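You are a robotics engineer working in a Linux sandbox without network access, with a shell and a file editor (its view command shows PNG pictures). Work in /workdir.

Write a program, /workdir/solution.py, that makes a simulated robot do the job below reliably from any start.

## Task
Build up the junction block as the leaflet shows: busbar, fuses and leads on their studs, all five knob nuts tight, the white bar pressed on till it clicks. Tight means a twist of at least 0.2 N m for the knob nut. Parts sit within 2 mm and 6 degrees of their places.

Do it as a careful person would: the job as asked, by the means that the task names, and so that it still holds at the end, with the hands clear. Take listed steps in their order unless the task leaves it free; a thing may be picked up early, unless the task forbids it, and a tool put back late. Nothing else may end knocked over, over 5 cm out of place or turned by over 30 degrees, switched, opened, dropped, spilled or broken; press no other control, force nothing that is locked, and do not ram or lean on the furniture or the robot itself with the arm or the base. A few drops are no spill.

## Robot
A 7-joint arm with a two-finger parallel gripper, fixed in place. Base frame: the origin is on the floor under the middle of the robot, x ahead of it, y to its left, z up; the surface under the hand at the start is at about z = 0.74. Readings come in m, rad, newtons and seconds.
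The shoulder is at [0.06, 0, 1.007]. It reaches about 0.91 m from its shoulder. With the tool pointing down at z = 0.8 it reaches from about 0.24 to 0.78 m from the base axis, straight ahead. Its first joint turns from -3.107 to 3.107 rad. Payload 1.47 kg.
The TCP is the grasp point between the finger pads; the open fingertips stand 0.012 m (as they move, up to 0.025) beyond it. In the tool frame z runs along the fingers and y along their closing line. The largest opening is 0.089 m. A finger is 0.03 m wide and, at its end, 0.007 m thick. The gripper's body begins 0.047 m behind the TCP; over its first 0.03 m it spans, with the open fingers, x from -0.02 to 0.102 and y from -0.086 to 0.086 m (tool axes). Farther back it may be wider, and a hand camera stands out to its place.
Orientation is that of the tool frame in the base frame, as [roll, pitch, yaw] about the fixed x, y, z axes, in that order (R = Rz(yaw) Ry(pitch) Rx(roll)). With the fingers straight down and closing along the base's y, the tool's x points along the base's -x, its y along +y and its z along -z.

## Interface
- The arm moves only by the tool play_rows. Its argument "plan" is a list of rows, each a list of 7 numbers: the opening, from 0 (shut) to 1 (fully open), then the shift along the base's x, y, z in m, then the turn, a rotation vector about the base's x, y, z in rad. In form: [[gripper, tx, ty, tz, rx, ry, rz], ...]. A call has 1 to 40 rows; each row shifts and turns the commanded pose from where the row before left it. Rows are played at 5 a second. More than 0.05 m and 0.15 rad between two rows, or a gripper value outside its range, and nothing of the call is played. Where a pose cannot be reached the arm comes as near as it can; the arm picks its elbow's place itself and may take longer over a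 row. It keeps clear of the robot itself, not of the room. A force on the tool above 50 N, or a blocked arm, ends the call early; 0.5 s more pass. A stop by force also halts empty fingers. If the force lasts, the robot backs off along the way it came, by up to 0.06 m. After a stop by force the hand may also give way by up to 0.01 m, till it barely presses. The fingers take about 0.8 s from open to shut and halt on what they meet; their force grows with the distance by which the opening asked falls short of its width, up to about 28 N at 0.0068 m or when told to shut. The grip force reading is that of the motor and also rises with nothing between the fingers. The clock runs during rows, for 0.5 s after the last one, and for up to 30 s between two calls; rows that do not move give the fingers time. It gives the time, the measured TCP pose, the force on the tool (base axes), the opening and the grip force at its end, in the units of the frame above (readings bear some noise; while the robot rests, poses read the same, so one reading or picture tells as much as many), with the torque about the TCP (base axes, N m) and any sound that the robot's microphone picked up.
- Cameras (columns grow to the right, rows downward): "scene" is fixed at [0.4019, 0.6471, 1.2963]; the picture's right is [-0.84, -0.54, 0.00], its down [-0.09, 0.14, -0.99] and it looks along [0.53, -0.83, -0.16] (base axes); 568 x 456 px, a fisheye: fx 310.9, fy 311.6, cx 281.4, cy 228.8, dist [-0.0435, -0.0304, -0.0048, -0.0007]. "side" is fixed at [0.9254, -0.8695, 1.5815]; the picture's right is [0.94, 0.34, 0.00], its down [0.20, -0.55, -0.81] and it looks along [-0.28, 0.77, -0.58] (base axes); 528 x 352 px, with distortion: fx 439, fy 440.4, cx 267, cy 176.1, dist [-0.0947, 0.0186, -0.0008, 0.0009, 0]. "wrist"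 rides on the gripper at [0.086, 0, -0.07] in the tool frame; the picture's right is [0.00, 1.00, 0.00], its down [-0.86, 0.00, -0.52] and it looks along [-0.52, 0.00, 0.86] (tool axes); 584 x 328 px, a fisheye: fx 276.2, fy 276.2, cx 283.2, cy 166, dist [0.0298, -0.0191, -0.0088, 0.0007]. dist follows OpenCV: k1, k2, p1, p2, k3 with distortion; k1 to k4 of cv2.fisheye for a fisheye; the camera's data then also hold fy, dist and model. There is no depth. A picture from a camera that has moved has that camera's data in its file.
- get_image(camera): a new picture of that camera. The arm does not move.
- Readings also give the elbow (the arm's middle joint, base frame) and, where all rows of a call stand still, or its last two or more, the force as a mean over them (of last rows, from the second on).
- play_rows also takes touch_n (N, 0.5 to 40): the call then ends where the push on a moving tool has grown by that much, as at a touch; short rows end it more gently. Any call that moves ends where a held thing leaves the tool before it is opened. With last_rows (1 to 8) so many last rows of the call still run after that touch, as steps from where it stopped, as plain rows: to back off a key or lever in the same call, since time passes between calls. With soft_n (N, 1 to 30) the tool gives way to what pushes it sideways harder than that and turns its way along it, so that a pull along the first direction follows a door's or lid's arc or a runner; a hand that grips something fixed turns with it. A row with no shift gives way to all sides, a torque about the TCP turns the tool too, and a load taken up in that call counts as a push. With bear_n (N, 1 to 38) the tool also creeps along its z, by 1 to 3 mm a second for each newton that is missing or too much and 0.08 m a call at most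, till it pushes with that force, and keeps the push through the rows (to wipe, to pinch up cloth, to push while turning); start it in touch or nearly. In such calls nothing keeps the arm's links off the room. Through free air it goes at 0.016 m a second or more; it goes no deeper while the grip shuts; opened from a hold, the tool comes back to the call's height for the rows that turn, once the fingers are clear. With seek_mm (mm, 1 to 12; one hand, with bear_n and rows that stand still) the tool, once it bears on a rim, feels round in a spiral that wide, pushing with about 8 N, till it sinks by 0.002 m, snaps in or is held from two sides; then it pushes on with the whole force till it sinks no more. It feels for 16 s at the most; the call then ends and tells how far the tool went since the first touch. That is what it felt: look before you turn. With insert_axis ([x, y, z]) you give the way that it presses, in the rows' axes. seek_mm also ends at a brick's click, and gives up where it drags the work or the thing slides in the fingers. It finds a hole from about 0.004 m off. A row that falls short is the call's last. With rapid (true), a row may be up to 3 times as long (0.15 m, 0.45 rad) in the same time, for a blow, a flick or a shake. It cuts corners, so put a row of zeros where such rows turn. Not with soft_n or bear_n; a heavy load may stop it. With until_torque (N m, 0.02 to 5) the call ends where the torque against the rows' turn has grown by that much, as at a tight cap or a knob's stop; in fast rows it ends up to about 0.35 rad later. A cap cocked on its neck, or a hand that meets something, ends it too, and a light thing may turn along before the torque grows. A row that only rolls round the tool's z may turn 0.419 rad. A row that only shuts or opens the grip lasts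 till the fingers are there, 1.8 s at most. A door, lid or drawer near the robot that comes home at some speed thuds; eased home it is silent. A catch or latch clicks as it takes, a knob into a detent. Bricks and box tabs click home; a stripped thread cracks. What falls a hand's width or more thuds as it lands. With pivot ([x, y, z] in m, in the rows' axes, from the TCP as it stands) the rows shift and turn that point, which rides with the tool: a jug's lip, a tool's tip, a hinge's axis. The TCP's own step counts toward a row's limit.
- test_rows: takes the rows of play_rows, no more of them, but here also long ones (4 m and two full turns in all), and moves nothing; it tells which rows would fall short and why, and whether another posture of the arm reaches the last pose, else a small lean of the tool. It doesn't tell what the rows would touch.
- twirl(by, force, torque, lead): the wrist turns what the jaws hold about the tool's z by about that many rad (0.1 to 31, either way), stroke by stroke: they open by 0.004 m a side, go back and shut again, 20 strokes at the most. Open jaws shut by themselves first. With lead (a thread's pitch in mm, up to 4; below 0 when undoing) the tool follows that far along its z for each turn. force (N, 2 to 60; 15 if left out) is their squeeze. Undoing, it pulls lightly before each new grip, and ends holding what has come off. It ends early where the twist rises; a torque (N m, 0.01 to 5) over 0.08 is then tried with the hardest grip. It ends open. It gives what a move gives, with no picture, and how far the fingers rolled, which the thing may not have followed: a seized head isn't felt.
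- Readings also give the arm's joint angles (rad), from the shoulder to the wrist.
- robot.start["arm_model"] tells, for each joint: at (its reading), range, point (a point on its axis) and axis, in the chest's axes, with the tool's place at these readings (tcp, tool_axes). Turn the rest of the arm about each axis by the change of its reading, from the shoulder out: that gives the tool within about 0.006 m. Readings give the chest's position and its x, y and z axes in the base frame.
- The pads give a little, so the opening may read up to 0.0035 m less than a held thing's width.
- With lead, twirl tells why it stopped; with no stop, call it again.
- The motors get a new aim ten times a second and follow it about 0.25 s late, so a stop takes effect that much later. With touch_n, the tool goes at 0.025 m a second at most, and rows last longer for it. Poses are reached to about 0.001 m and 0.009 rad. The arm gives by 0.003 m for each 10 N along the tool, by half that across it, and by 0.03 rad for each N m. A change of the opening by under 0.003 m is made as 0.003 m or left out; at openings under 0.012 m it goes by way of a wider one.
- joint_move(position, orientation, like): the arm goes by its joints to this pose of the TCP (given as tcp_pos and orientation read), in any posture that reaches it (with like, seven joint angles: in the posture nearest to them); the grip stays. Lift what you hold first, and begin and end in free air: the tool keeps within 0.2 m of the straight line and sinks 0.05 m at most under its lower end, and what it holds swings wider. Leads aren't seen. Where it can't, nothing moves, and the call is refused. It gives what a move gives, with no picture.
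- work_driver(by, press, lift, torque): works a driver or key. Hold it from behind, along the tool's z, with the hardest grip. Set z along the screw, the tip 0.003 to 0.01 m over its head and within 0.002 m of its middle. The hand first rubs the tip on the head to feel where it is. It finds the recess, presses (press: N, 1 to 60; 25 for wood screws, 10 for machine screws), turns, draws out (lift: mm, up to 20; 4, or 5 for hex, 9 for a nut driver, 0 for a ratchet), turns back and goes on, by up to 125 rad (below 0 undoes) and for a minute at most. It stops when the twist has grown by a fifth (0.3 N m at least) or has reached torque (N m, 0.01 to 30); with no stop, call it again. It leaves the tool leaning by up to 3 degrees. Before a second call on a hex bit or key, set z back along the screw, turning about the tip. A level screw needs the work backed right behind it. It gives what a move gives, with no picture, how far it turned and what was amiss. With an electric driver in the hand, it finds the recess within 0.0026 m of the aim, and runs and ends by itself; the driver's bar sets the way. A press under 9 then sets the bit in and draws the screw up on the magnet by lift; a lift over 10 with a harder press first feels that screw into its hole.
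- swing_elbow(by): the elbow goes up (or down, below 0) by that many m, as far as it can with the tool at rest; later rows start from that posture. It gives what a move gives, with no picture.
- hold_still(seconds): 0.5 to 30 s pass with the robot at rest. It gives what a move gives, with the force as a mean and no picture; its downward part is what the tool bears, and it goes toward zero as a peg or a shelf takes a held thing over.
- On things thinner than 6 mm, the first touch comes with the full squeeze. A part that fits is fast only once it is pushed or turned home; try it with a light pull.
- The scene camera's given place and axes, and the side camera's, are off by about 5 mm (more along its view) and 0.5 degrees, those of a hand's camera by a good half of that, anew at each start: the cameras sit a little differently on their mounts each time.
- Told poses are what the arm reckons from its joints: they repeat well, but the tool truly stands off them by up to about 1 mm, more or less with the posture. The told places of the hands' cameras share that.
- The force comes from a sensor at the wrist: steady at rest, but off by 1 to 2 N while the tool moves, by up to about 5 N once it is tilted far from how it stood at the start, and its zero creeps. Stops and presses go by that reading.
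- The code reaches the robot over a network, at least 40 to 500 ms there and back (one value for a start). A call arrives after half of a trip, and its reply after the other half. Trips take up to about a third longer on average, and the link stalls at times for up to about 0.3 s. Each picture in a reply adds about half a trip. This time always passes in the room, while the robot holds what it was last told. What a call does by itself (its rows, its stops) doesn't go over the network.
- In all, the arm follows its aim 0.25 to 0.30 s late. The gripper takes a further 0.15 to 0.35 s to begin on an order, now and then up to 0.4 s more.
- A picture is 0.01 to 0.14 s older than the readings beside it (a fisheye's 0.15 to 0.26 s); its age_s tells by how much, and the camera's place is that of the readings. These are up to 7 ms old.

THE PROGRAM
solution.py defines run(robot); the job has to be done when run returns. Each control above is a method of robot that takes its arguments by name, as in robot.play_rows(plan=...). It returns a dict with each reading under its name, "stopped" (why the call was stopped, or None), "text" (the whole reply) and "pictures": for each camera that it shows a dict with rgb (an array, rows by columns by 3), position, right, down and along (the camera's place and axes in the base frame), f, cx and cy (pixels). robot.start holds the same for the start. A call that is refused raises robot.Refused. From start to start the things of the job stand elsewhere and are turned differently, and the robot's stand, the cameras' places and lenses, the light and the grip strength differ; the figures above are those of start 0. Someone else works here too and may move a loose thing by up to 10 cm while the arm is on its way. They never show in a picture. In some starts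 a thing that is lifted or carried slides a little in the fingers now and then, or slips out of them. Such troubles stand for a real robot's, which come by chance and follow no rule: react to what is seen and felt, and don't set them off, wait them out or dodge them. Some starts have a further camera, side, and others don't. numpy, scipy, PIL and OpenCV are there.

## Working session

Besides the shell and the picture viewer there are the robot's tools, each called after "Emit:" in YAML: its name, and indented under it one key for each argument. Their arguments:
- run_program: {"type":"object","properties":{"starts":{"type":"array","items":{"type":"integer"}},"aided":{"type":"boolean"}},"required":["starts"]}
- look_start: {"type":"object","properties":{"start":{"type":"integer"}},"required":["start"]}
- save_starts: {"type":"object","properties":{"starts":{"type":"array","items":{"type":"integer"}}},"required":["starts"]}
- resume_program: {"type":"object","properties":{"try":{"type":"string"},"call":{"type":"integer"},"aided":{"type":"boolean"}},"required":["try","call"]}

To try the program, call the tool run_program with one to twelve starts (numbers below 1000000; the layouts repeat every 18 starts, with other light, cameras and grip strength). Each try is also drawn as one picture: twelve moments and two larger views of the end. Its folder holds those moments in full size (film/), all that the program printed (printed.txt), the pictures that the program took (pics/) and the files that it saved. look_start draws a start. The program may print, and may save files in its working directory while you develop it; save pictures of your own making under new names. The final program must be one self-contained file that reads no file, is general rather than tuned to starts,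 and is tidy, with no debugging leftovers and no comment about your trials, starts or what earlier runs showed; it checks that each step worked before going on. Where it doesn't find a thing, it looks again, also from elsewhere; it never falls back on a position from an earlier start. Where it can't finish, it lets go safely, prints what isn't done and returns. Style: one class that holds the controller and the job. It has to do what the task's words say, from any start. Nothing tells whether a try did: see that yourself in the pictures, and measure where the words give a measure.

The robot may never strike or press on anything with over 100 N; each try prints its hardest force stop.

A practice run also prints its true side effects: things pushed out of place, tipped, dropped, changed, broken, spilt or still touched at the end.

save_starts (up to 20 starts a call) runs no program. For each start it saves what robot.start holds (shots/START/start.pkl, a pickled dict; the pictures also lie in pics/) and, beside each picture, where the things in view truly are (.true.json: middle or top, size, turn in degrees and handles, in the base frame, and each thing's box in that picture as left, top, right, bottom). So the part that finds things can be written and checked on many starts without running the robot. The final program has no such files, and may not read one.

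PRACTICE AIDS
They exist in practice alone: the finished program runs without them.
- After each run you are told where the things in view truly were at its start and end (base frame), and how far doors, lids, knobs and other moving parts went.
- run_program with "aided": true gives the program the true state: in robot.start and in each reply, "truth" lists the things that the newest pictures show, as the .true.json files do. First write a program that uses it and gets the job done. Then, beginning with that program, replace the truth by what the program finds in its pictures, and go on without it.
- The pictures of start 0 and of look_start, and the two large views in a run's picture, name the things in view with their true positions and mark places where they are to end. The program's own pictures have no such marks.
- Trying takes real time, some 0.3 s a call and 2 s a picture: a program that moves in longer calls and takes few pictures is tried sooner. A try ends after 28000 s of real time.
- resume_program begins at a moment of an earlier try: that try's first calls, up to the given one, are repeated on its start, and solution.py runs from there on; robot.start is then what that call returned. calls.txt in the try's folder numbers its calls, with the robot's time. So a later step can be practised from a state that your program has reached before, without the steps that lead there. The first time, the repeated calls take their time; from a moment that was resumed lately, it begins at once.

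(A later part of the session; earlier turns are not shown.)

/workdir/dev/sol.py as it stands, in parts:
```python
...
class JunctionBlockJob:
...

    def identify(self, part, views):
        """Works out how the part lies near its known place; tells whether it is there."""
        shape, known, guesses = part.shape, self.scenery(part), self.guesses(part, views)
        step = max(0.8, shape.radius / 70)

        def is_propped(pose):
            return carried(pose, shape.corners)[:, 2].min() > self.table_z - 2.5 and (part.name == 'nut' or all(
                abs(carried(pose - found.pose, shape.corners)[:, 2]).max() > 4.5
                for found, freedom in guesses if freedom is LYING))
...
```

Emit:
run_program:
  starts: [150,153,154,155,156,157,159,160,161,163]
  aided: true

```text
start 150: the program ran to its end; ended at 1128 s after 580 calls; force stops 0; side effects: none; picture: runs/060_start150/film.png
truly, at the start (base frame, m): copper busbar middle [0.546, -0.252, 0.759], turned -96.0 degrees; yellow strip fuse middle [0.354, -0.177, 0.747], turned 79.0 degrees; blue strip fuse middle [0.461, -0.51, 0.747], turned 42.0 degrees; red battery lead middle [0.498, 0.44, 0.746], turned 98.0 degrees; yellow battery lead middle [0.406, 0.155, 0.746], turned 154.0 degrees; blue battery lead middle [0.463, 0.335, 0.746], turned 84.0 degrees; knob nut middle [0.629, -0.16, 0.754], turned -132.0 degrees; knob nut middle [0.653, -0.064, 0.754], turned 130.0 degrees; knob nut middle [0.306, -0.362, 0.754], turned -172.0 degrees; knob nut middle [0.653, -0.26, 0.754], turned 81.0 degrees; knob nut middle [0.368, -0.088, 0.754], turned -73.0 degrees; white clamp bar middle [0.654, 0.169, 0.747], turned 85.0 degrees; nut board middle [0.52, -0.249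, 0.749], turned -96.0 degrees; green strip fuse middle [0.4, -0.28, 0.747], turned -90.0 degrees; leaflet middle [0.804, -0.018, 0.873], turned -85.0 degrees
truly, at the end (base frame, m): copper busbar middle [0.596, -0.001, 0.781], turned -90.0 degrees; yellow strip fuse middle [0.57, 0.055, 0.787], turned 90.0 degrees; blue strip fuse middle [0.57, -0.056, 0.787], turned 90.0 degrees; red battery lead middle [0.507, 0.001, 0.789], turned -90.0 degrees; yellow battery lead middle [0.482, 0.055, 0.791], turned -90.0 degrees; blue battery lead middle [0.481, -0.055, 0.791], turned -90.0 degrees; knob nut middle [0.595, 0.055, 0.798], turned -100.0 degrees; knob nut middle [0.439, -0.607, 0.752], turned -9.0 degrees; knob nut middle [0.306, -0.362, 0.754], turned -172.0 degrees; knob nut middle [0.653, -0.26, 0.754], turned 81.0 degrees; knob nut middle [0.368, -0.088, 0.754], turned -73.0 degrees; white clamp bar middle [0.46, 0.0, 0.806], turned -90.0 degrees; nut board middle [0.52, -0.249, 0.749], turned -96.0 degrees; green strip fuse middle [0.4, -0.28, 0.747], turned -90.0 degrees; leaflet middle [0.804, -0.018, 0.873], turned -85.0 degrees
blue fuse: a move ended early (stopped in row 5: the held thing left the tool; the commanded pose is now the measured one)
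nut: dropped (practice)
nut: dropped (practice)
nut: it is no longer where it was
nut: it is no longer where it was
nut: dropped (practice)
nut: dropped (practice)
nut: a move ended early (stopped in row 14: the held thing left the tool; the commanded pose is now the measured one)
The junction block is built up.

start 153: the program ran to its end; ended at 892 s after 545 calls; force stops 0; side effects: none; picture: runs/060_start153/film.png
truly, at the start (base frame, m): copper busbar middle [0.359, -0.475, 0.759], turned -125.0 degrees; yellow strip fuse middle [0.42, -0.126, 0.747], turned -32.0 degrees; blue strip fuse middle [0.451, -0.532, 0.747], turned 92.0 degrees; red battery lead middle [0.675, -0.058, 0.746], turned -166.0 degrees; yellow battery lead middle [0.485, -0.139, 0.746], turned -52.0 degrees; blue battery lead middle [0.771, 0.076, 0.746], turned 14.0 degrees; knob nut middle [0.23, -0.416, 0.754], turned 98.0 degrees; knob nut middle [0.511, -0.442, 0.754], turned 136.0 degrees; knob nut middle [0.149, -0.376, 0.754], turned -86.0 degrees; knob nut middle [0.386, -0.27, 0.754], turned 94.0 degrees; knob nut middle [0.562, -0.422, 0.754], turned 150.0 degrees; white clamp bar middle [0.754, -0.153, 0.747], turned -140.0 degrees
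truly, at the end (base frame, m): copper busbar middle [0.598, -0.315, 0.781], turned -135.0 degrees; yellow strip fuse middle [0.619, -0.258, 0.787], turned -135.0 degrees; blue strip fuse middle [0.541, -0.336, 0.787], turned -135.0 degrees; red battery lead middle [0.536, -0.252, 0.789], turned -135.0 degrees; yellow battery lead middle [0.557, -0.195, 0.791], turned -135.0 degrees; blue battery lead middle [0.479, -0.274, 0.791], turned -135.0 degrees; knob nut middle [0.23, -0.416, 0.754], turned 98.0 degrees; knob nut middle [0.506, -0.452, 0.754], turned 140.0 degrees; knob nut middle [0.149, -0.376, 0.754], turned -86.0 degrees; knob nut middle [0.386, -0.27, 0.754], turned 94.0 degrees; knob nut middle [0.637, -0.276, 0.798], turned -109.0 degrees; white clamp bar middle [0.502, -0.219, 0.806], turned -135.0 degrees; green strip fuse middle [0.262, -0.375, 0.747], turned -135.0 degrees; nut board middle [0.338, -0.46, 0.749], turned -125.0 degrees; leaflet middle [0.745, -0.476, 0.873], turned -128.0 degrees
nut: dropped (practice)
nut: dropped (practice)
nut: a move ended early (stopped in row 13: the held thing left the tool; the commanded pose is now the measured one)
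nut: a move ended early (stopped in row 4: the held thing left the tool; the commanded pose is now the measured one)
The junction block is built up.

start 154: the program ran to its end; ended at 1070 s after 601 calls; force stops 0; side effects: none; picture: runs/060_start154/film.png
truly, at the start (base frame, m): copper busbar middle [0.423, -0.516, 0.759], turned -130.0 degrees; yellow strip fuse middle [0.152, -0.486, 0.747], turned 129.0 degrees; blue strip fuse middle [0.353, -0.232, 0.747], turned 49.0 degrees; red battery lead middle [0.537, -0.046, 0.746], turned -24.0 degrees; yellow battery lead middle [0.841, 0.058, 0.746], turned 44.0 degrees; blue battery lead middle [0.756, -0.052, 0.746], turned 48.0 degrees; knob nut middle [0.401, -0.347, 0.754], turned -157.0 degrees; knob nut middle [0.213, -0.411, 0.754], turned 58.0 degrees; knob nut middle [0.171, -0.553, 0.754], turned 43.0 degrees; knob nut middle [0.405, -0.472, 0.762], turned 154.0 degrees; knob nut middle [0.338, -0.361, 0.754], turned -107.0 degrees; white clamp bar middle [0.885, -0.158, 0.747], turned -106.0 degrees
truly, at the end (base frame, m): copper busbar middle [0.597, -0.315, 0.781], turned 45.0 degrees; yellow strip fuse middle [0.619, -0.258, 0.787], turned 45.0 degrees; blue strip fuse middle [0.541, -0.336, 0.787], turned 45.0 degrees; red battery lead middle [0.535, -0.252, 0.789], turned -135.0 degrees; yellow battery lead middle [0.556, -0.195, 0.791], turned -135.0 degrees; blue battery lead middle [0.479, -0.273, 0.791], turned -135.0 degrees; knob nut middle [0.601, -0.283, 0.784], turned 83.0 degrees; knob nut middle [0.213, -0.411, 0.754], turned 58.0 degrees; knob nut middle [0.171, -0.553, 0.754], turned 43.0 degrees; knob nut middle [0.637, -0.276, 0.798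], turned 158.0 degrees; knob nut middle [0.338, -0.361, 0.754], turned -107.0 degrees; white clamp bar middle [0.502, -0.219, 0.806], turned 45.0 degrees; green strip fuse middle [0.262, -0.375, 0.747], turned -135.0 degrees; nut board middle [0.402, -0.499, 0.749], turned -130.0 degrees; leaflet middle [0.79, -0.492, 0.873], turned -134.0 degrees
nut: dropped (practice)
nut: dropped (practice)
nut: it was not found
nut: dropped (practice)
nut: dropped (practice)
The junction block is built up.

start 155: the program ran to its end; ended at 1338 s after 757 calls; force stops 0; side effects: jb nut1 on the floor; picture: runs/060_start155/film.png
truly, at the start (base frame, m): copper busbar middle [0.384, -0.44, 0.759], turned -133.0 degrees; yellow strip fuse middle [0.208, -0.398, 0.747], turned 26.0 degrees; blue strip fuse middle [0.364, -0.189, 0.747], turned -16.0 degrees; red battery lead middle [0.608, -0.013, 0.746], turned -135.0 degrees; yellow battery lead middle [0.739, 0.022, 0.746], turned 46.0 degrees; blue battery lead middle [0.903, -0.113, 0.746], turned -87.0 degrees; knob nut middle [0.64, -0.373, 0.754], turned 160.0 degrees; knob nut middle [0.501, -0.411, 0.754], turned -108.0 degrees; knob nut middle [0.395, -0.521, 0.754], turned -84.0 degrees; knob nut middle [0.217, -0.527, 0.754], turned -6.0 degrees; knob nut middle [0.444, -0.136, 0.754], turned -57.0 degrees; white clamp bar middle [0.91, 0.083, 0.747], turned 126.0 degrees; nut board middle [0.365, -0.422, 0.749], turned -133.0 degrees; green strip fuse middle [0.297, -0.339, 0.747], turned -135.0 degrees
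truly, at the end (base frame, m): copper busbar middle [0.633, -0.28, 0.781], turned 45.0 degrees; yellow strip fuse middle [0.654, -0.223, 0.787], turned 45.0 degrees; blue strip fuse middle [0.577, -0.3, 0.787], turned 45.0 degrees; red battery lead middle [0.571, -0.217, 0.789], turned -135.0 degrees; yellow battery lead middle [0.591, -0.16, 0.791], turned -135.0 degrees; blue battery lead middle [0.513, -0.238, 0.791], turned -135.0 degrees; knob nut middle [0.298, -0.152, 0.012], turned 58.0 degrees; knob nut middle [0.423, -0.1, 0.753], turned -104.0 degrees; knob nut middle [0.395, -0.521, 0.754], turned -84.0 degrees; knob nut middle [0.217, -0.527, 0.754], turned -6.0 degrees; knob nut middle [0.672, -0.241, 0.798], turned 109.0 degrees; white clamp bar middle [0.537, -0.184, 0.806], turned 45.0 degrees; green strip fuse middle [0.297, -0.339, 0.747], turned -135.0 degrees; nut board middle [0.365, -0.422, 0.749], turned -133.0 degrees; leaflet middle [0.72, -0.501, 0.873], turned -133.0 degrees
nut: dropped (practice)
nut: dropped (practice)
nut: a move ended early (stopped in row 6: the held thing left the tool; the commanded pose is now the measured one)
nut: a move ended early (stopped in row 13: the held thing left the tool; the commanded pose is now the measured one)
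nut: it was not found
nut: dropped (practice)
nut: dropped (practice)
The junction block is built up.

start 156: the program ran to its end; ended at 873 s after 456 calls; force stops 0; side effects: none; picture: runs/060_start156/film.png
truly, at the start (base frame, m): copper busbar middle [0.294, -0.52, 0.759], turned -134.0 degrees; yellow strip fuse middle [0.08, -0.636, 0.747], turned -96.0 degrees; blue strip fuse middle [0.265, -0.262, 0.747], turned -149.0 degrees; red battery lead middle [0.718, -0.102, 0.746], turned -103.0 degrees; yellow battery lead middle [0.402, -0.185, 0.746], turned -91.0 degrees; blue battery lead middle [0.632, -0.368, 0.746], turned -22.0 degrees; knob nut middle [0.262, -0.363, 0.754], turned -163.0 degrees; knob nut middle [0.471, -0.538, 0.754], turned -144.0 degrees; knob nut middle [0.325, -0.618, 0.754], turned -48.0 degrees; knob nut middle [0.429, -0.508, 0.754], turned 97.0 degrees; knob nut middle [0.211, -0.674, 0.754], turned -14.0 degrees; white clamp bar middle [0.698, -0.227, 0.747], turned -38.0 degrees
truly, at the end (base frame, m): copper busbar middle [0.528, -0.386, 0.781], turned 45.0 degrees; yellow strip fuse middle [0.549, -0.329, 0.787], turned -135.0 degrees; blue strip fuse middle [0.47, -0.407, 0.787], turned -134.0 degrees; red battery lead middle [0.465, -0.323, 0.789], turned -135.0 degrees; yellow battery lead middle [0.486, -0.266, 0.791], turned -135.0 degrees; blue battery lead middle [0.408, -0.344, 0.791], turned -135.0 degrees; knob nut middle [0.262, -0.363, 0.754], turned -163.0 degrees; knob nut middle [0.471, -0.538, 0.754], turned -144.0 degrees; knob nut middle [0.325, -0.618, 0.754], turned -48.0 degrees; knob nut middle [0.566, -0.347, 0.798], turned 15.0 degrees; knob nut middle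 [0.211, -0.674, 0.754], turned -14.0 degrees; white clamp bar middle [0.431, -0.29, 0.806], turned 45.0 degrees; nut board middle [0.275, -0.502, 0.749], turned -134.0 degrees; green strip fuse middle [0.191, -0.445, 0.747], turned -135.0 degrees; leaflet middle [0.737, -0.521, 0.873], turned -143.0 degrees
blue fuse: it is no longer where it was
nut: dropped (practice)
nut: dropped (practice)
nut: dropped (practice)
nut: dropped (practice)
The junction block is built up.

start 157: the program ran to its end; ended at 1299 s after 598 calls; force stops 0; side effects: none; picture: runs/060_start157/film.png
truly, at the start (base frame, m): copper busbar middle [0.438, -0.409, 0.759], turned -135.0 degrees; yellow strip fuse middle [0.561, -0.329, 0.747], turned 48.0 degrees; blue strip fuse middle [0.374, -0.26, 0.747], turned -69.0 degrees; red battery lead middle [0.888, -0.032, 0.746], turned -117.0 degrees; yellow battery lead middle [0.721, -0.044, 0.746], turned 153.0 degrees; blue battery lead middle [0.692, 0.106, 0.746], turned 68.0 degrees; knob nut middle [0.645, -0.373, 0.754], turned 53.0 degrees; knob nut middle [0.336, -0.543, 0.754], turned 125.0 degrees; knob nut middle [0.498, -0.469, 0.754], turned 104.0 degrees; knob nut middle [0.364, -0.313, 0.756], turned -83.0 degrees; knob nut middle [0.423, -0.17, 0.754], turned 70.0 degrees; white clamp bar middle [0.56, -0.001, 0.747], turned 86.0 degrees
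truly, at the end (base frame, m): copper busbar middle [0.669, -0.244, 0.781], turned 45.0 degrees; yellow strip fuse middle [0.689, -0.187, 0.787], turned 45.0 degrees; blue strip fuse middle [0.612, -0.266, 0.787], turned 45.0 degrees; red battery lead middle [0.606, -0.182, 0.789], turned -135.0 degrees; yellow battery lead middle [0.627, -0.125, 0.791], turned -135.0 degrees; blue battery lead middle [0.549, -0.203, 0.791], turned -135.0 degrees; knob nut middle [0.649, -0.19, 0.783], turned -98.0 degrees; knob nut middle [0.336, -0.543, 0.754], turned 125.0 degrees; knob nut middle [0.498, -0.469, 0.754], turned 104.0 degrees; knob nut middle [0.364, -0.313, 0.756], turned -83.0 degrees; knob nut middle [0.707, -0.205, 0.798], turned -58.0 degrees; white clamp bar middle [0.573, -0.148, 0.806], turned 45.0 degrees; green strip fuse middle [0.332, -0.304, 0.747], turned -136.0 degrees; nut board middle [0.419, -0.391, 0.749], turned -135.0 degrees; leaflet middle [0.846, -0.365, 0.873], turned -135.0 degrees
nut: dropped (practice)
nut: dropped (practice)
nut: dropped (practice)
nut: it was not found
nut: dropped (practice)
The junction block is built up.

start 159: the program ran to its end; ended at 1176 s after 667 calls; force stops 0; side effects: none; picture: runs/060_start159/film.png
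truly, at the start (base frame, m): copper busbar middle [0.385, -0.523, 0.759], turned -137.0 degrees; yellow strip fuse middle [0.188, -0.543, 0.747], turned -93.0 degrees; blue strip fuse middle [0.325, -0.385, 0.747], turned 75.0 degrees; red battery lead middle [0.441, -0.158, 0.746], turned -57.0 degrees; yellow battery lead middle [0.693, -0.21, 0.746], turned 152.0 degrees; blue battery lead middle [0.719, 0.037, 0.746], turned -74.0 degrees; knob nut middle [0.623, -0.506, 0.754], turned 24.0 degrees; knob nut middle [0.298, -0.514, 0.762], turned 22.0 degrees; knob nut middle [0.505, -0.54, 0.754], turned -93.0 degrees; knob nut middle [0.53, -0.463, 0.762], turned 116.0 degrees; knob nut middle [0.385, -0.333, 0.754], turned -92.0 degrees; white clamp bar middle [0.806, -0.274, 0.747], turned -9.0 degrees; green strip fuse middle [0.262, -0.445, 0.747], turned -135.0 degrees; nut board middle [0.367, -0.504, 0.749], turned -137.0 degrees
truly, at the end (base frame, m): copper busbar middle [0.598, -0.385, 0.781], turned 45.0 degrees; yellow strip fuse middle [0.619, -0.329, 0.787], turned 45.0 degrees; blue strip fuse middle [0.541, -0.407, 0.787], turned -135.0 degrees; red battery lead middle [0.535, -0.323, 0.789], turned -135.0 degrees; yellow battery lead middle [0.556, -0.267, 0.791], turned -135.0 degrees; blue battery lead middle [0.479, -0.344, 0.791], turned -135.0 degrees; knob nut middle [0.59, -0.107, 0.754], turned 54.0 degrees; knob nut middle [0.298, -0.514, 0.762], turned 21.0 degrees; knob nut middle [0.637, -0.347, 0.798], turned -169.0 degrees; knob nut middle [0.657, -0.171, 0.754], turned 106.0 degrees; knob nut middle [0.385, -0.333, 0.754], turned -92.0 degrees; white clamp bar middle [0.502, -0.29, 0.806], turned -135.0 degrees; nut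 board middle [0.367, -0.504, 0.749], turned -137.0 degrees; green strip fuse middle [0.262, -0.445, 0.747], turned -135.0 degrees; leaflet middle [0.71, -0.619, 0.873], turned -133.0 degrees
nut: dropped (practice)
nut: dropped (practice)
nut: dropped (practice)
nut: dropped (practice)
The junction block is built up.

start 160: the program ran to its end; ended at 999 s after 597 calls; force stops 0; side effects: none; picture: runs/060_start160/film.png
truly, at the start (base frame, m): copper busbar middle [0.655, 0.175, 0.759], turned -52.0 degrees; yellow strip fuse middle [0.393, 0.177, 0.747], turned 128.0 degrees; blue strip fuse middle [0.333, 0.261, 0.747], turned -179.0 degrees; red battery lead middle [0.19, 0.509, 0.746], turned 141.0 degrees; yellow battery lead middle [0.309, 0.662, 0.746], turned 5.0 degrees; blue battery lead middle [0.152, 0.68, 0.746], turned 150.0 degrees; knob nut middle [0.685, 0.261, 0.754], turned 91.0 degrees; knob nut middle [0.574, 0.027, 0.754], turned 155.0 degrees; knob nut middle [0.578, 0.361, 0.762], turned 121.0 degrees; knob nut middle [0.554, 0.475, 0.754], turned 163.0 degrees; knob nut middle [0.633, 0.404, 0.754], turned 129.0 degrees; white clamp bar middle [0.229, 0.406, 0.747], turned -105.0 degrees; green strip fuse middle [0.552, 0.085, 0.747], turned -45.0 degrees; nut board middle [0.634, 0.159, 0.749], turned -52.0 degrees
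truly, at the end (base frame, m): copper busbar middle [0.492, 0.421, 0.781], turned 135.0 degrees; yellow strip fuse middle [0.435, 0.443, 0.787], turned 135.0 degrees; blue strip fuse middle [0.512, 0.364, 0.787], turned 136.0 degrees; red battery lead middle [0.429, 0.359, 0.789], turned -45.0 degrees; yellow battery lead middle [0.372, 0.38, 0.791], turned -45.0 degrees; blue battery lead middle [0.45, 0.302, 0.791], turned -45.0 degrees; knob nut middle [0.685, 0.261, 0.754], turned 91.0 degrees; knob nut middle [0.574, 0.027, 0.754], turned 155.0 degrees; knob nut middle [0.453, 0.46, 0.798], turned 89.0 degrees; knob nut middle [0.435, 0.319, 0.776], turned -6.0 degrees; knob nut middle [0.633, 0.404, 0.754], turned 129.0 degrees; white clamp bar middle [0.396, 0.325, 0.806], turned 135.0 degrees; green strip fuse middle [0.552, 0.085, 0.747], turned -45.0 degrees; nut board middle [0.634, 0.159, 0.749], turned -52.0 degrees; leaflet middle [0.673, 0.58, 0.873], turned -51.0 degrees
nut: dropped (practice)
nut: it was not found
nut: dropped (practice)
nut: dropped (practice)
nut: dropped (practice)
nut: it found no way there; nothing moved
The junction block is built up.

start 161: the program ran to its end; ended at 1189 s after 728 calls; force stops 0; side effects: jb nut3 on the floor; picture: runs/060_start161/film.png
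truly, at the start (base frame, m): copper busbar middle [0.394, -0.402, 0.759], turned -136.0 degrees; yellow strip fuse middle [0.381, -0.087, 0.747], turned -32.0 degrees; blue strip fuse middle [0.294, -0.248, 0.747], turned -164.0 degrees; red battery lead middle [0.846, 0.164, 0.746], turned 40.0 degrees; yellow battery lead middle [0.657, -0.02, 0.746], turned 160.0 degrees; blue battery lead middle [0.473, -0.029, 0.746], turned -102.0 degrees; knob nut middle [0.272, -0.484, 0.754], turned -170.0 degrees; knob nut middle [0.213, -0.436, 0.754], turned -21.0 degrees; knob nut middle [0.371, -0.267, 0.754], turned 33.0 degrees; knob nut middle [0.608, -0.338, 0.754], turned 77.0 degrees; knob nut middle [0.532, -0.37, 0.754], turned -12.0 degrees; white clamp bar middle [0.827, -0.078, 0.747], turned 5.0 degrees; green strip fuse middle [0.262, -0.304, 0.747], turned -135.0 degrees; nut board middle [0.376, -0.383, 0.749], turned -136.0 degrees
truly, at the end (base frame, m): copper busbar middle [0.598, -0.244, 0.781], turned 45.0 degrees; yellow strip fuse middle [0.619, -0.187, 0.787], turned -135.0 degrees; blue strip fuse middle [0.541, -0.265, 0.787], turned -135.0 degrees; red battery lead middle [0.535, -0.181, 0.789], turned -135.0 degrees; yellow battery lead middle [0.557, -0.124, 0.791], turned -135.0 degrees; blue battery lead middle [0.478, -0.203, 0.791], turned -134.0 degrees; knob nut middle [0.272, -0.484, 0.754], turned -170.0 degrees; knob nut middle [0.213, -0.436, 0.754], turned -21.0 degrees; knob nut middle [0.406, 0.163, 0.012], turned 16.0 degrees; knob nut middle [0.363, -0.263, 0.752], turned 138.0 degrees; knob nut middle [0.637, -0.205, 0.798], turned 157.0 degrees; white clamp bar middle [0.502, -0.148, 0.806], turned 45.0 degrees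; nut board middle [0.376, -0.383, 0.749], turned -136.0 degrees; green strip fuse middle [0.262, -0.304, 0.747], turned -135.0 degrees; leaflet middle [0.807, -0.39, 0.873], turned -131.0 degrees
nut: dropped (practice)
nut: dropped (practice)
nut: dropped (practice)
nut: the jaws did not close on it
nut: dropped (practice)
nut: it was not found
The junction block is built up.

start 163: the program ran to its end; ended at 1050 s after 559 calls; force stops 0; side effects: none; picture: runs/060_start163/film.png
truly, at the start (base frame, m): copper busbar middle [0.345, -0.449, 0.759], turned -133.0 degrees; yellow strip fuse middle [0.378, -0.115, 0.747], turned 156.0 degrees; blue strip fuse middle [0.144, -0.429, 0.747], turned -85.0 degrees; red battery lead middle [0.839, -0.022, 0.746], turned -102.0 degrees; yellow battery lead middle [0.579, -0.04, 0.746], turned -152.0 degrees; blue battery lead middle [0.65, 0.091, 0.746], turned 69.0 degrees; knob nut middle [0.468, -0.446, 0.754], turned -177.0 degrees; knob nut middle [0.349, -0.268, 0.754], turned -134.0 degrees; knob nut middle [0.195, -0.27, 0.754], turned 169.0 degrees; knob nut middle [0.615, -0.331, 0.754], turned 172.0 degrees; knob nut middle [0.301, -0.19, 0.754], turned -67.0 degrees; white clamp bar middle [0.717, -0.196, 0.747], turned 71.0 degrees; nut board middle [0.326, -0.431, 0.749], turned -133.0 degrees; green strip fuse middle [0.226, -0.339, 0.747], turned -135.0 degrees
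truly, at the end (base frame, m): copper busbar middle [0.563, -0.279, 0.781], turned 45.0 degrees; yellow strip fuse middle [0.584, -0.223, 0.787], turned -135.0 degrees; blue strip fuse middle [0.506, -0.301, 0.787], turned 45.0 degrees; red battery lead middle [0.5, -0.217, 0.789], turned -135.0 degrees; yellow battery lead middle [0.521, -0.16, 0.791], turned -135.0 degrees; blue battery lead middle [0.444, -0.238, 0.791], turned -135.0 degrees; knob nut middle [0.468, -0.446, 0.754], turned -177.0 degrees; knob nut middle [0.349, -0.268, 0.754], turned -134.0 degrees; knob nut middle [0.195, -0.27, 0.754], turned 169.0 degrees; knob nut middle [0.601, -0.241, 0.798], turned 34.0 degrees; knob nut middle [0.301, -0.19, 0.754], turned -67.0 degrees; white clamp bar middle [0.467, -0.184, 0.806], turned 45.0 degrees; nut board middle [0.326, -0.431, 0.749], turned -133.0 degrees; green strip fuse middle [0.226, -0.339, 0.747], turned -135.0 degrees; leaflet middle [0.752, -0.438, 0.873], turned -143.0 degrees
blue lead: a move ended early (stopped in row 9: the held thing left the tool; the commanded pose is now the measured one)
nut: dropped (practice)
nut: dropped (practice)
nut: dropped (practice)
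nut: dropped (practice)
The junction block is built up.
```

```bash
cd /workdir; for s in 150 153 154 155 157 160 161; do echo "== $s"; awk '/DROP/{f=1} f' runs/060_start$s/trace.txt | grep "DROP\|identify nut\|PRINT\|aside\|wiped\|down short" | sed -E 's/\[\(.*\)\] TRUE/TRUE/; s/ list -?[0-9]+//; s/F=.* w=/w=/; s/stopped in row.*measured one//; s/identify //' | cut -c1-130; done
```

```text
== 150
#246 DROP nut over [ 51. -95.]
#246 PRINT nut: dropped (practice)
#257 t=512 nut none [] 
#266 t=524 nut at [ 593.4 -167.5  753.8] yaw -180 tilt 180.0 sup 0.35 right 0.90 news 0.89 TRUE [-0.4 -0.5  0.2] tilt 180
#277 t=553 down short -1.4 w=17.1 [ -0.8  618.8  770.5    1.54   1.05  -0.03]
#288 t=569 nut at [ 511.3 -428.8  753.5] yaw 44 tilt 90.0 sup 0.37 right 0.87 news 0.80 TRUE [-0.3 -0.2 -0.5] tilt 90
#300 t=598 down short 0.6 w=26.2 [ -0.73 619.15 771.6   -1.53  -1.05  -0.05]
#311 t=615 nut at [ 509.5 -427.   753.8] yaw 0 tilt 0.0 sup 0.39 right 0.90 news 0.81 TRUE [-0.5 -1.   0.2] tilt 0
#323 DROP nut over [-204.   12.]
#323 PRINT nut: dropped (practice)
#334 t=652 nut at [392.4  12.1 753.8] yaw 0 tilt 0.0 sup 0.37 right 0.90 news 0.83 TRUE [-0.4 -0.1  0.2] tilt 0
#337 PRINT nut: it is no longer where it was
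#348 t=679 nut at [392.4  12.5 753.8] yaw -0 tilt 0.0 sup 0.38 right 0.90 news 0.84 TRUE [-0.4 -0.5  0.2] tilt 0
#351 PRINT nut: it is no longer where it was
#362 t=706 nut at [392.4  12.6 753.7] yaw 0 tilt 0.0 sup 0.42 right 0.89 news 0.82 TRUE [-0.4 -0.6  0.3] tilt 0
#374 DROP nut over [ -54. -115.]
#374 PRINT nut: dropped (practice)
#385 t=745 nut none [] 
#394 t=758 nut at [ 513.2 -289.2  761.8] yaw -0 tilt 0.0 sup 0.31 right 0.94 news 0.90 TRUE [-1.2  0.2  0.2] tilt 0
#406 DROP nut over [ 19. -94.]
#406 PRINT nut: dropped (practice)
#418 t=798 nut at [ 598.4 -110.1  753.5] yaw 91 tilt 90.0 sup 0.17 right 0.43 news 0.05 TRUE [ -8.4 -14.9   0.5] tilt 180
#427 t=812 nut at [ 591.2 -125.5  753.8] yaw -180 tilt 180.0 sup 0.35 right 0.89 news 0.88 TRUE [-1.2  0.5  0.2] tilt 180
#438 t=839 down short -0.7 w=16.4 [ -0.8  618.76 767.1    1.54   1.05  -0.03]
#449 t=856 nut at [ 510.4 -428.   753.5] yaw 167 tilt 90.0 sup 0.36 right 0.88 news 0.82 TRUE [-0.4 -0.  -0.5] tilt 90
#459 PRINT nut: a move ended early ()
#470 t=895 nut none [] 
#479 t=909 nut none [] 
#497 t=939 nut at [ 635.  -174.7  753.8] yaw 0 tilt 0.0 sup 0.31 right 0.94 news 0.48 TRUE [-0.   0.7  0.2] tilt 0
#579 PRINT The junction block is built up.
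== 153
#293 DROP nut over [-16. -59.]
#293 PRINT nut: dropped (practice)
#304 t=488 nut at [ 546.9 -345.4  807.7] yaw -0 tilt 0.0 sup 0.30 right 0.94 news 0.56 TRUE [-0.9  0.4  0.3] tilt 0
#316 DROP nut over [  25. -131.]
#316 PRINT nut: dropped (practice)
#327 t=523 nut at [ 512.1 -442.2  761.9] yaw 66 tilt 109.4 sup 0.07 right 0.71 news 0.22 TRUE [-6.1 -9.8 -7.9] tilt 0
#336 t=540 nut at [ 426.8 -458.4  753.7] yaw 180 tilt 180.0 sup 0.35 right 0.88 news 0.83 TRUE [-1.8  0.4  0.3] tilt 180
#347 t=559 down short -0.3 w=16.3 [ -0.88 658.67 771.3   -1.54  -1.05  -0.04]
#358 t=574 nut at [ 459.9 -525.7  753.4] yaw -134 tilt 90.0 sup 0.33 right 0.86 news 0.80 TRUE [-0.9 -0.3 -0.4] tilt 90
#369 t=598 down short 0.0 w=26.5 [ -0.95 658.98 770.5    1.53   1.05  -0.05]
#380 t=613 nut at [ 462.9 -523.   753.7] yaw -0 tilt 0.0 sup 0.39 right 0.90 news 0.82 TRUE [-0.9  0.   0.3] tilt 0
#390 PRINT nut: a move ended early ()
#401 t=642 nut at [ 573.6 -415.   756.4] yaw -113 tilt 45.3 sup 0.16 right 0.91 news 0.82 TRUE [-3.6 -6.  -2.4] tilt 0
#410 t=654 nut at [ 570.4 -422.   753.7] yaw -0 tilt 0.0 sup 0.25 right 0.96 news 0.94 TRUE [-0.4  1.   0.3] tilt 0
#428 t=676 nut at [ 570.7 -421.6  753.7] yaw 1 tilt 0.0 sup 0.29 right 0.96 news 0.93 TRUE [-0.7  0.6  0.3] tilt 0
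#438 PRINT nut: a move ended early ()
#449 t=703 nut at [ 575.8 -398.9  759.9] yaw -112 tilt 70.5 sup 0.09 right 0.58 news 0.19 TRUE [ -4.8 -22.1  -5.9] tilt 0
#458 t=715 nut at [ 572.4 -421.7  753.7] yaw 0 tilt 0.0 sup 0.28 right 0.95 news 0.93 TRUE [-1.4  0.7  0.3] tilt 0
#544 PRINT The junction block is built up.
== 154
#239 DROP nut over [-188.   92.]
#239 PRINT nut: dropped (practice)
#250 t=469 nut none [] 
#259 t=481 nut at [ 444.6 -128.2  751.5] yaw 138 tilt 70.5 sup 0.32 right 0.92 news 0.87 TRUE [-0.6 -0.8  0.5] tilt 72
#270 t=499 down short 0.2 w=26.3 [ -0.09 483.29 768.7   -0.78  -0.24  -0.24]
#281 t=516 nut at [557.2 -59.  752.9] yaw -48 tilt 90.0 sup 0.36 right 0.87 news 0.80 TRUE [-1.2 -0.   0.1] tilt 90
#292 t=541 down short 1.3 w=26.3 [ -0.05 494.81 771.7   -1.28  -1.01  -0.3 ]
#303 t=556 nut at [559.8 -40.2 753.3] yaw -1 tilt 0.0 sup 0.45 right 0.92 news 0.87 TRUE [-0.8 -0.8  0.7] tilt 0
#315 DROP nut over [-21.  24.]
#315 PRINT nut: dropped (practice)
#326 t=590 nut at [ 601.3 -282.8  783.2] yaw 1 tilt 0.0 sup 0.43 right 0.96 news 0.10 TRUE [-0.3 -0.2  0.8] tilt 0
#335 t=605 nut at [ 601.3 -282.7  783.2] yaw -0 tilt 0.0 sup 0.42 right 0.96 news 0.10 TRUE [-0.3 -0.3  0.8] tilt 0
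#353 t=630 nut at [ 601.3 -282.8  783.2] yaw 0 tilt 0.0 sup 0.41 right 0.95 news 0.09 TRUE [-0.3 -0.2  0.8] tilt 0
#383 t=666 nut at [ 601.2 -282.7  783.3] yaw -0 tilt 0.0 sup 0.32 right 0.97 news 0.11 TRUE [-0.2 -0.3  0.7] tilt 0
#383 PRINT nut: it was not found
#397 t=692 nut at [ 405.2 -472.   761.2] yaw -0 tilt 0.0 sup 0.34 right 0.93 news 0.88 TRUE [-0.2 -0.   0.8] tilt 0
#409 DROP nut over [67. 78.]
#409 PRINT nut: dropped (practice)
#420 t=727 nut none [] 
#429 t=739 nut at [ 691.9 -432.2  753. ] yaw -172 tilt 90.0 sup 0.33 right 0.93 news 0.88 TRUE [ 0.1 -0.8  0. ] tilt 90
#440 t=760 down short 0.5 w=27.7 [ -0.22 612.88 770.2    1.02   0.46  -0.28]
#451 t=774 nut at [ 667.9 -123.2  752.9] yaw 139 tilt 90.0 sup 0.32 right 0.88 news 0.82 TRUE [-0.9  0.2  0.1] tilt 90
#462 t=805 down short 0.9 w=26.3 [ -0.13 599.15 772.3   -1.53  -1.05  -0.05]
#473 t=821 nut at [652.5 -95.3 753.2] yaw -0 tilt 0.0 sup 0.42 right 0.92 news 0.85 TRUE [-0.5  0.3  0.8] tilt 0
#485 DROP nut over [-166.  117.]
#485 PRINT nut: dropped (practice)
#496 t=853 nut at [ 563.5 -114.4  753.3] yaw 0 tilt 0.0 sup 0.46 right 0.92 news 0.85 TRUE [-0.5 -0.6  0.7] tilt 0
#566 t=1019 down short 0.7 w=16.0 [ -0.07 619.23 771.8   -1.51  -0.8   -0.05]
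#600 PRINT The junction block is built up.
== 155
#234 DROP nut over [-25. -75.]
#234 PRINT nut: dropped (practice)
#245 t=438 nut none [] 
#254 t=452 nut at [ 508.3 -372.7  753.4] yaw 180 tilt 180.0 sup 0.41 right 0.90 news 0.89 TRUE [-0.3 -1.3  0.6] tilt 180
#265 t=478 down short -0.1 w=16.8 [ -0.77 397.41 767.5    2.3    0.78   0.7 ]
#276 t=494 nut at [ 347.9 -249.9  753. ] yaw -91 tilt 90.0 sup 0.36 right 0.88 news 0.83 TRUE [ 0.1 -0.1 -0. ] tilt 90
#287 t=518 down short 0.8 w=26.4 [ -0.77 379.15 770.6    1.55   1.05  -0.02]
#298 t=534 nut at [ 345.  -250.5  753.4] yaw -0 tilt 0.0 sup 0.41 right 0.93 news 0.87 TRUE [ 1.  -0.5  0.6] tilt 0
#310 DROP nut over [-76. -99.]
#310 PRINT nut: dropped (practice)
#321 t=569 nut at [ 491.8 -306.8  752.4] yaw 180 tilt 47.3 sup 0.19 right 0.83 news 0.69 TRUE [-5.8 -4.2 -0.4] tilt 71
#330 t=586 nut at [ 485.4 -310.9  751.6] yaw 62 tilt 70.5 sup 0.27 right 0.94 news 0.90 TRUE [ 0.6 -0.1  0.4] tilt 71
#341 t=608 down short -0.1 w=26.7 [ -0.67 396.82 774.6   -0.76  -0.23  -0.25]
#352 t=624 nut at [ 370.7 -251.4  753. ] yaw -83 tilt 90.0 sup 0.33 right 0.87 news 0.81 TRUE [ 0.3 -0.6 -0. ] tilt 90
#362 PRINT nut: a move ended early ()
#373 t=654 nut none [] 
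#382 t=666 nut at [ 592.1 -197.3  753.3] yaw 0 tilt 0.0 sup 0.12 right 0.99 news -0.00 TRUE [-148.1   61.3    0.7] tilt 0
#400 t=692 nut at [ 413.  -233.9  753. ] yaw 90 tilt 90.0 sup 0.39 right 0.88 news 0.81 TRUE [ 0.  -0.1 -0. ] tilt 90
#411 t=711 down short 11.2 w=27.3 [ -0.68 383.75 765.     0.79   0.77  -0.76]
#415 t=724 down short 10.9 w=27.3 [ -0.74 373.54 764.7   -1.31  -1.04  -0.28]
#418 PRINT nut: a move ended early ()
#432 t=752 nut none [] 
#441 t=774 nut none [] 
#459 t=811 nut none [] 
#489 t=855 nut none [] 
#489 PRINT nut: it was not found
#500 t=872 nut at [ 500.8 -410.5  753.4] yaw -0 tilt 0.0 sup 0.44 right 0.93 news 0.88 TRUE [ 0.2 -0.5  0.6] tilt 0
#512 DROP nut over [-168.  -33.]
#512 PRINT nut: dropped (practice)
#523 t=904 nut at [ 473.1 -167.7  751.6] yaw 156 tilt 70.5 sup 0.10 right 0.43 news -0.00 TRUE [-15.1   3.7   2.4] tilt 180
#532 t=919 nut at [ 457.8 -164.2  753.3] yaw 180 tilt 180.0 sup 0.33 right 0.83 news 0.81 TRUE [0.2 0.2 0.7] tilt 180
#543 t=947 down short -0.9 w=16.8 [ -0.69 396.71 766.1    2.3    0.78   0.7 ]
#554 t=963 nut at [ 364.1 -228.1  753. ] yaw 74 tilt 90.0 sup 0.36 right 0.87 news 0.81 TRUE [ 0.9  0.1 -0. ] tilt 90
#565 t=987 down short 1.1 w=26.1 [ -0.77 379.19 772.     1.55   1.05  -0.03]
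#576 t=1003 nut at [ 346.1 -250.7  753.4] yaw -0 tilt 0.0 sup 0.44 right 0.92 news 0.85 TRUE [-0.1 -0.3  0.6] tilt 0
#588 DROP nut over [-159.   44.]
#588 PRINT nut: dropped (practice)
#599 t=1041 nut none [] 
#608 t=1053 nut at [ 381.1 -109.6  753.3] yaw 180 tilt 180.0 sup 0.37 right 0.82 news 0.75 TRUE [-0.1 -0.4  0.7] tilt 180
#619 t=1076 down short 0.0 w=17.1 [ -0.73 394.86 771.     2.3    0.79   0.7 ]
#630 t=1092 nut at [ 356.3 -238.1  753.1] yaw 90 tilt 90.0 sup 0.35 right 0.88 news 0.83 TRUE [ 0.7  0.1 -0.1] tilt 90
#641 t=1116 down short 0.7 w=26.4 [ -0.77 379.24 771.8    1.55   1.05  -0.02]
#652 t=1131 nut at [ 344.5 -250.1  753.4] yaw -1 tilt 0.0 sup 0.45 right 0.92 news 0.85 TRUE [0.5 0.1 0.6] tilt 0
#722 t=1289 down short 0.3 w=15.9 [  0.11 618.56 772.3   -1.61  -0.55   0.02]
#756 PRINT The junction block is built up.
== 157
#256 DROP nut over [ 57. 117.]
#256 PRINT nut: dropped (practice)
#267 t=596 nut none [] 
#276 t=618 nut at [892.9 -77.3 754.4] yaw 180 tilt 180.0 sup 0.40 right 0.83 news 0.79 TRUE [ 0.1  1.3 -0.4] tilt 180
#287 t=645 down short -0.3 w=16.8 [ -0.   619.71 787.4    1.5    0.55  -0.04]
#298 t=664 nut at [680.4  -0.8 754.5] yaw -180 tilt 180.0 sup 0.43 right 0.84 news 0.80 TRUE [-0.4  1.8 -0.5] tilt 180
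#309 t=690 down short 0.8 w=16.4 [  0.08 606.37 769.2   -1.04  -0.9   -0.54]
#320 t=710 nut at [681.5  26.1 754.2] yaw -50 tilt 90.0 sup 0.36 right 0.87 news 0.81 TRUE [-0.5  0.9 -1.2] tilt 90
#331 t=738 down short 1.1 w=26.5 [  0.07 619.05 772.5   -1.53  -1.05  -0.05]
#342 t=758 nut at [680.5  24.2 754.5] yaw 0 tilt 0.0 sup 0.40 right 0.92 news 0.85 TRUE [-0.5  0.8 -0.5] tilt 0
#354 DROP nut over [-110.  -98.]
#354 PRINT nut: dropped (practice)
#365 t=803 nut at [ 521.7 -236.9  762.5] yaw -0 tilt 0.0 sup 0.42 right 0.97 news 0.62 TRUE [ 0.3  1.9 -0.5] tilt 0
#377 DROP nut over [-120.   31.]
#377 PRINT nut: dropped (practice)
#388 t=852 nut none [] 
#397 t=869 nut none [] 
#415 t=900 nut none [] 
#445 t=958 nut none [] 
#445 PRINT nut: it was not found
#456 t=980 nut at [ 423.3 -170.5  754.5] yaw -1 tilt 0.0 sup 0.46 right 0.91 news 0.84 TRUE [-0.3  0.5 -0.5] tilt 0
#468 DROP nut over [ -96. -110.]
#468 PRINT nut: dropped (practice)
#479 t=1022 nut none [] 
#488 t=1040 nut at [ 557.1 -314.   752.7] yaw -161 tilt 70.5 sup 0.34 right 0.94 news 0.91 TRUE [-0.1  1.  -0.7] tilt 72
#499 t=1076 down short 0.7 w=26.5 [ -0.64 399.21 773.7    1.54   1.03  -0.03]
#510 t=1096 nut at [ 388.4 -226.9  754.5] yaw 0 tilt 0.0 sup 0.45 right 0.91 news 0.84 TRUE [ 0.6  0.9 -0.5] tilt 0
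#597 PRINT The junction block is built up.
== 160
#284 DROP nut over [-48.  -5.]
#284 PRINT nut: dropped (practice)
#295 t=515 nut none [] 
#304 t=527 nut none [] 
#322 t=549 nut none [] 
#352 t=590 nut none [] 
#352 PRINT nut: it was not found
#363 t=605 nut at [578.9 360.3 761.2] yaw -0 tilt 0.0 sup 0.35 right 0.95 news 0.77 TRUE [-0.9  0.7  0.8] tilt 0
#375 DROP nut over [-79. -89.]
#375 PRINT nut: dropped (practice)
#386 t=643 nut none [] 
#395 t=655 nut at [525.5 244.6 751.4] yaw 86 tilt 70.5 sup 0.31 right 0.93 news 0.86 TRUE [-0.5  0.4  0.6] tilt 71
#406 t=673 down short 0.4 w=26.8 [  0.28 439.18 771.2    1.54   1.03  -0.03]
#417 t=687 nut at [478.1 138.  753.2] yaw -0 tilt 0.0 sup 0.33 right 0.92 news 0.85 TRUE [-0.1 -0.   0.8] tilt 0
#429 DROP nut over [ -3. -38.]
#429 PRINT nut: dropped (practice)
#440 t=718 nut at [507.7 406.  795.4] yaw 133 tilt 70.5 sup 0.33 right 0.91 news 0.57 TRUE [-0.7 -0.  -0.4] tilt 69
#451 t=740 down short 1.2 w=26.8 [  1.12 597.29 775.9   -0.75  -0.23  -0.25]
#462 t=756 nut at [321.6 538.3 752.9] yaw -157 tilt 90.0 sup 0.34 right 0.87 news 0.80 TRUE [-0.6  0.7  0.1] tilt 90
#474 t=780 down short -0.3 w=26.4 [  1.15 594.69 769.3   -1.28  -1.01  -0.3 ]
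#485 t=794 nut at [321.8 539.6 753.2] yaw 1 tilt 0.0 sup 0.30 right 0.91 news 0.83 TRUE [-0.8  0.4  0.8] tilt 0
#497 DROP nut over [-167. -104.]
#497 PRINT nut: dropped (practice)
#501 PRINT nut: it found no way there; nothing moved
#513 t=835 nut at [448.2 232.3 753.2] yaw 0 tilt 0.0 sup 0.38 right 0.94 news 0.89 TRUE [-0.2 -0.3  0.8] tilt 0
#595 PRINT The junction block is built up.
== 161
#233 DROP nut over [-169.  -10.]
#233 PRINT nut: dropped (practice)
#244 t=402 nut none [] 
#253 t=415 nut at [ 377.7 -285.8  751.7] yaw -86 tilt 70.5 sup 0.23 right 0.95 news 0.82 TRUE [-0.7 -0.2  0.3] tilt 71
#271 t=444 nut at [ 377.1 -285.2  751.7] yaw -85 tilt 70.5 sup 0.27 right 0.94 news 0.80 TRUE [-0.1 -0.8  0.3] tilt 71
#282 t=466 down short -0.2 w=27.3 [ -0.83 611.46 779.7   -0.76  -0.75  -0.78]
#293 t=483 nut at [ 471.7 -458.   753.5] yaw -0 tilt 0.0 sup 0.44 right 0.93 news 0.88 TRUE [0.3 0.  0.5] tilt 0
#305 DROP nut over [-87. -96.]
#305 PRINT nut: dropped (practice)
#316 t=516 nut none [] 
#325 t=528 nut at [ 455.3 -292.5  751.7] yaw 67 tilt 70.5 sup 0.33 right 0.94 news 0.91 TRUE [ 0.7 -0.5  0.3] tilt 72
#336 t=547 down short -0.3 w=26.5 [ -0.84 616.82 774.6   -0.5   -0.16  -0.3 ]
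#347 t=563 nut at [ 474.2 -462.5  753.1] yaw 104 tilt 90.0 sup 0.36 right 0.87 news 0.81 TRUE [-0.2 -0.5 -0.1] tilt 90
#358 t=581 down short 0.8 w=28.5 [ -0.84 613.59 775.2   -0.25  -0.2   -0.77]
#369 t=598 nut at [ 475.8 -464.1  753.2] yaw 27 tilt 90.0 sup 0.32 right 0.90 news 0.85 TRUE [ 0.2  0.1 -0.2] tilt 90
#380 t=614 down short -0.1 w=26.5 [ -0.81 641.5  773.     1.47   0.    -0.  ]
#391 t=628 nut at [ 487.1 -476.1  753.1] yaw 43 tilt 90.0 sup 0.36 right 0.88 news 0.83 TRUE [-0.1  0.1 -0.1] tilt 90
#402 t=644 down short -0.0 w=26.9 [ -0.84 642.8  773.2   -0.5    0.     0.  ]
#413 t=660 nut at [ 486.3 -476.8  753.1] yaw -85 tilt 90.0 sup 0.33 right 0.88 news 0.83 TRUE [ 0.7 -0.2 -0.1] tilt 90
#424 t=681 down short 0.8 w=26.9 [ -0.87 639.05 772.2    1.53   1.05  -0.05]
#435 t=696 nut at [ 488.2 -476.   753.5] yaw 1 tilt 0.0 sup 0.42 right 0.94 news 0.89 TRUE [-0.2 -1.   0.5] tilt 0
#447 DROP nut over [-39. -23.]
#447 PRINT nut: dropped (practice)
#458 t=726 nut at [ 570.2 -247.5  751.7] yaw -113 tilt 70.5 sup 0.00 right 0.74 news 0.06 TRUE [  2.8 -22.5  43.3] tilt 72
#467 t=739 nut at [ 572.2 -269.8  794.7] yaw -45 tilt 70.5 sup 0.32 right 0.93 news 0.66 TRUE [ 0.8 -0.2  0.3] tilt 72
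#473 PRINT nut: the jaws did not close on it
#484 t=770 nut at [ 570.6 -268.8  794.7] yaw -42 tilt 70.5 sup 0.27 right 0.94 news 0.67 TRUE [ 0.4 -0.2  0.3] tilt 70
#495 t=795 down short 0.1 w=26.5 [ -0.82 630.19 776.1   -0.98  -0.17  -0.12]
#506 t=811 nut at [ 491.3 -445.9  753.2] yaw -101 tilt 90.0 sup 0.32 right 0.94 news 0.89 TRUE [-0.3 -0.1 -0.2] tilt 90
#517 t=834 down short 0.3 w=26.9 [ -0.87 638.85 771.4    1.53   1.05  -0.04]
#528 t=850 nut at [ 488.6 -477.3  753.5] yaw -0 tilt 0.0 sup 0.46 right 0.93 news 0.87 TRUE [-0.6 -0.7  0.5] tilt 0
#540 DROP nut over [-159.  -35.]
#540 PRINT nut: dropped (practice)
#551 t=882 nut none [] 
#560 t=897 nut none [] 
#578 t=925 nut none [] 
#612 t=973 nut none [] 
#612 PRINT nut: it was not found
#623 t=991 nut at [ 532.6 -369.4  753.5] yaw -0 tilt 0.0 sup 0.41 right 0.94 news 0.90 TRUE [-0.6 -0.6  0.5] tilt 0
#693 t=1137 down short 0.3 w=16.0 [  0.04 617.05 769.4    0.     0.    -0.3 ]
#727 PRINT The junction block is built up.
```

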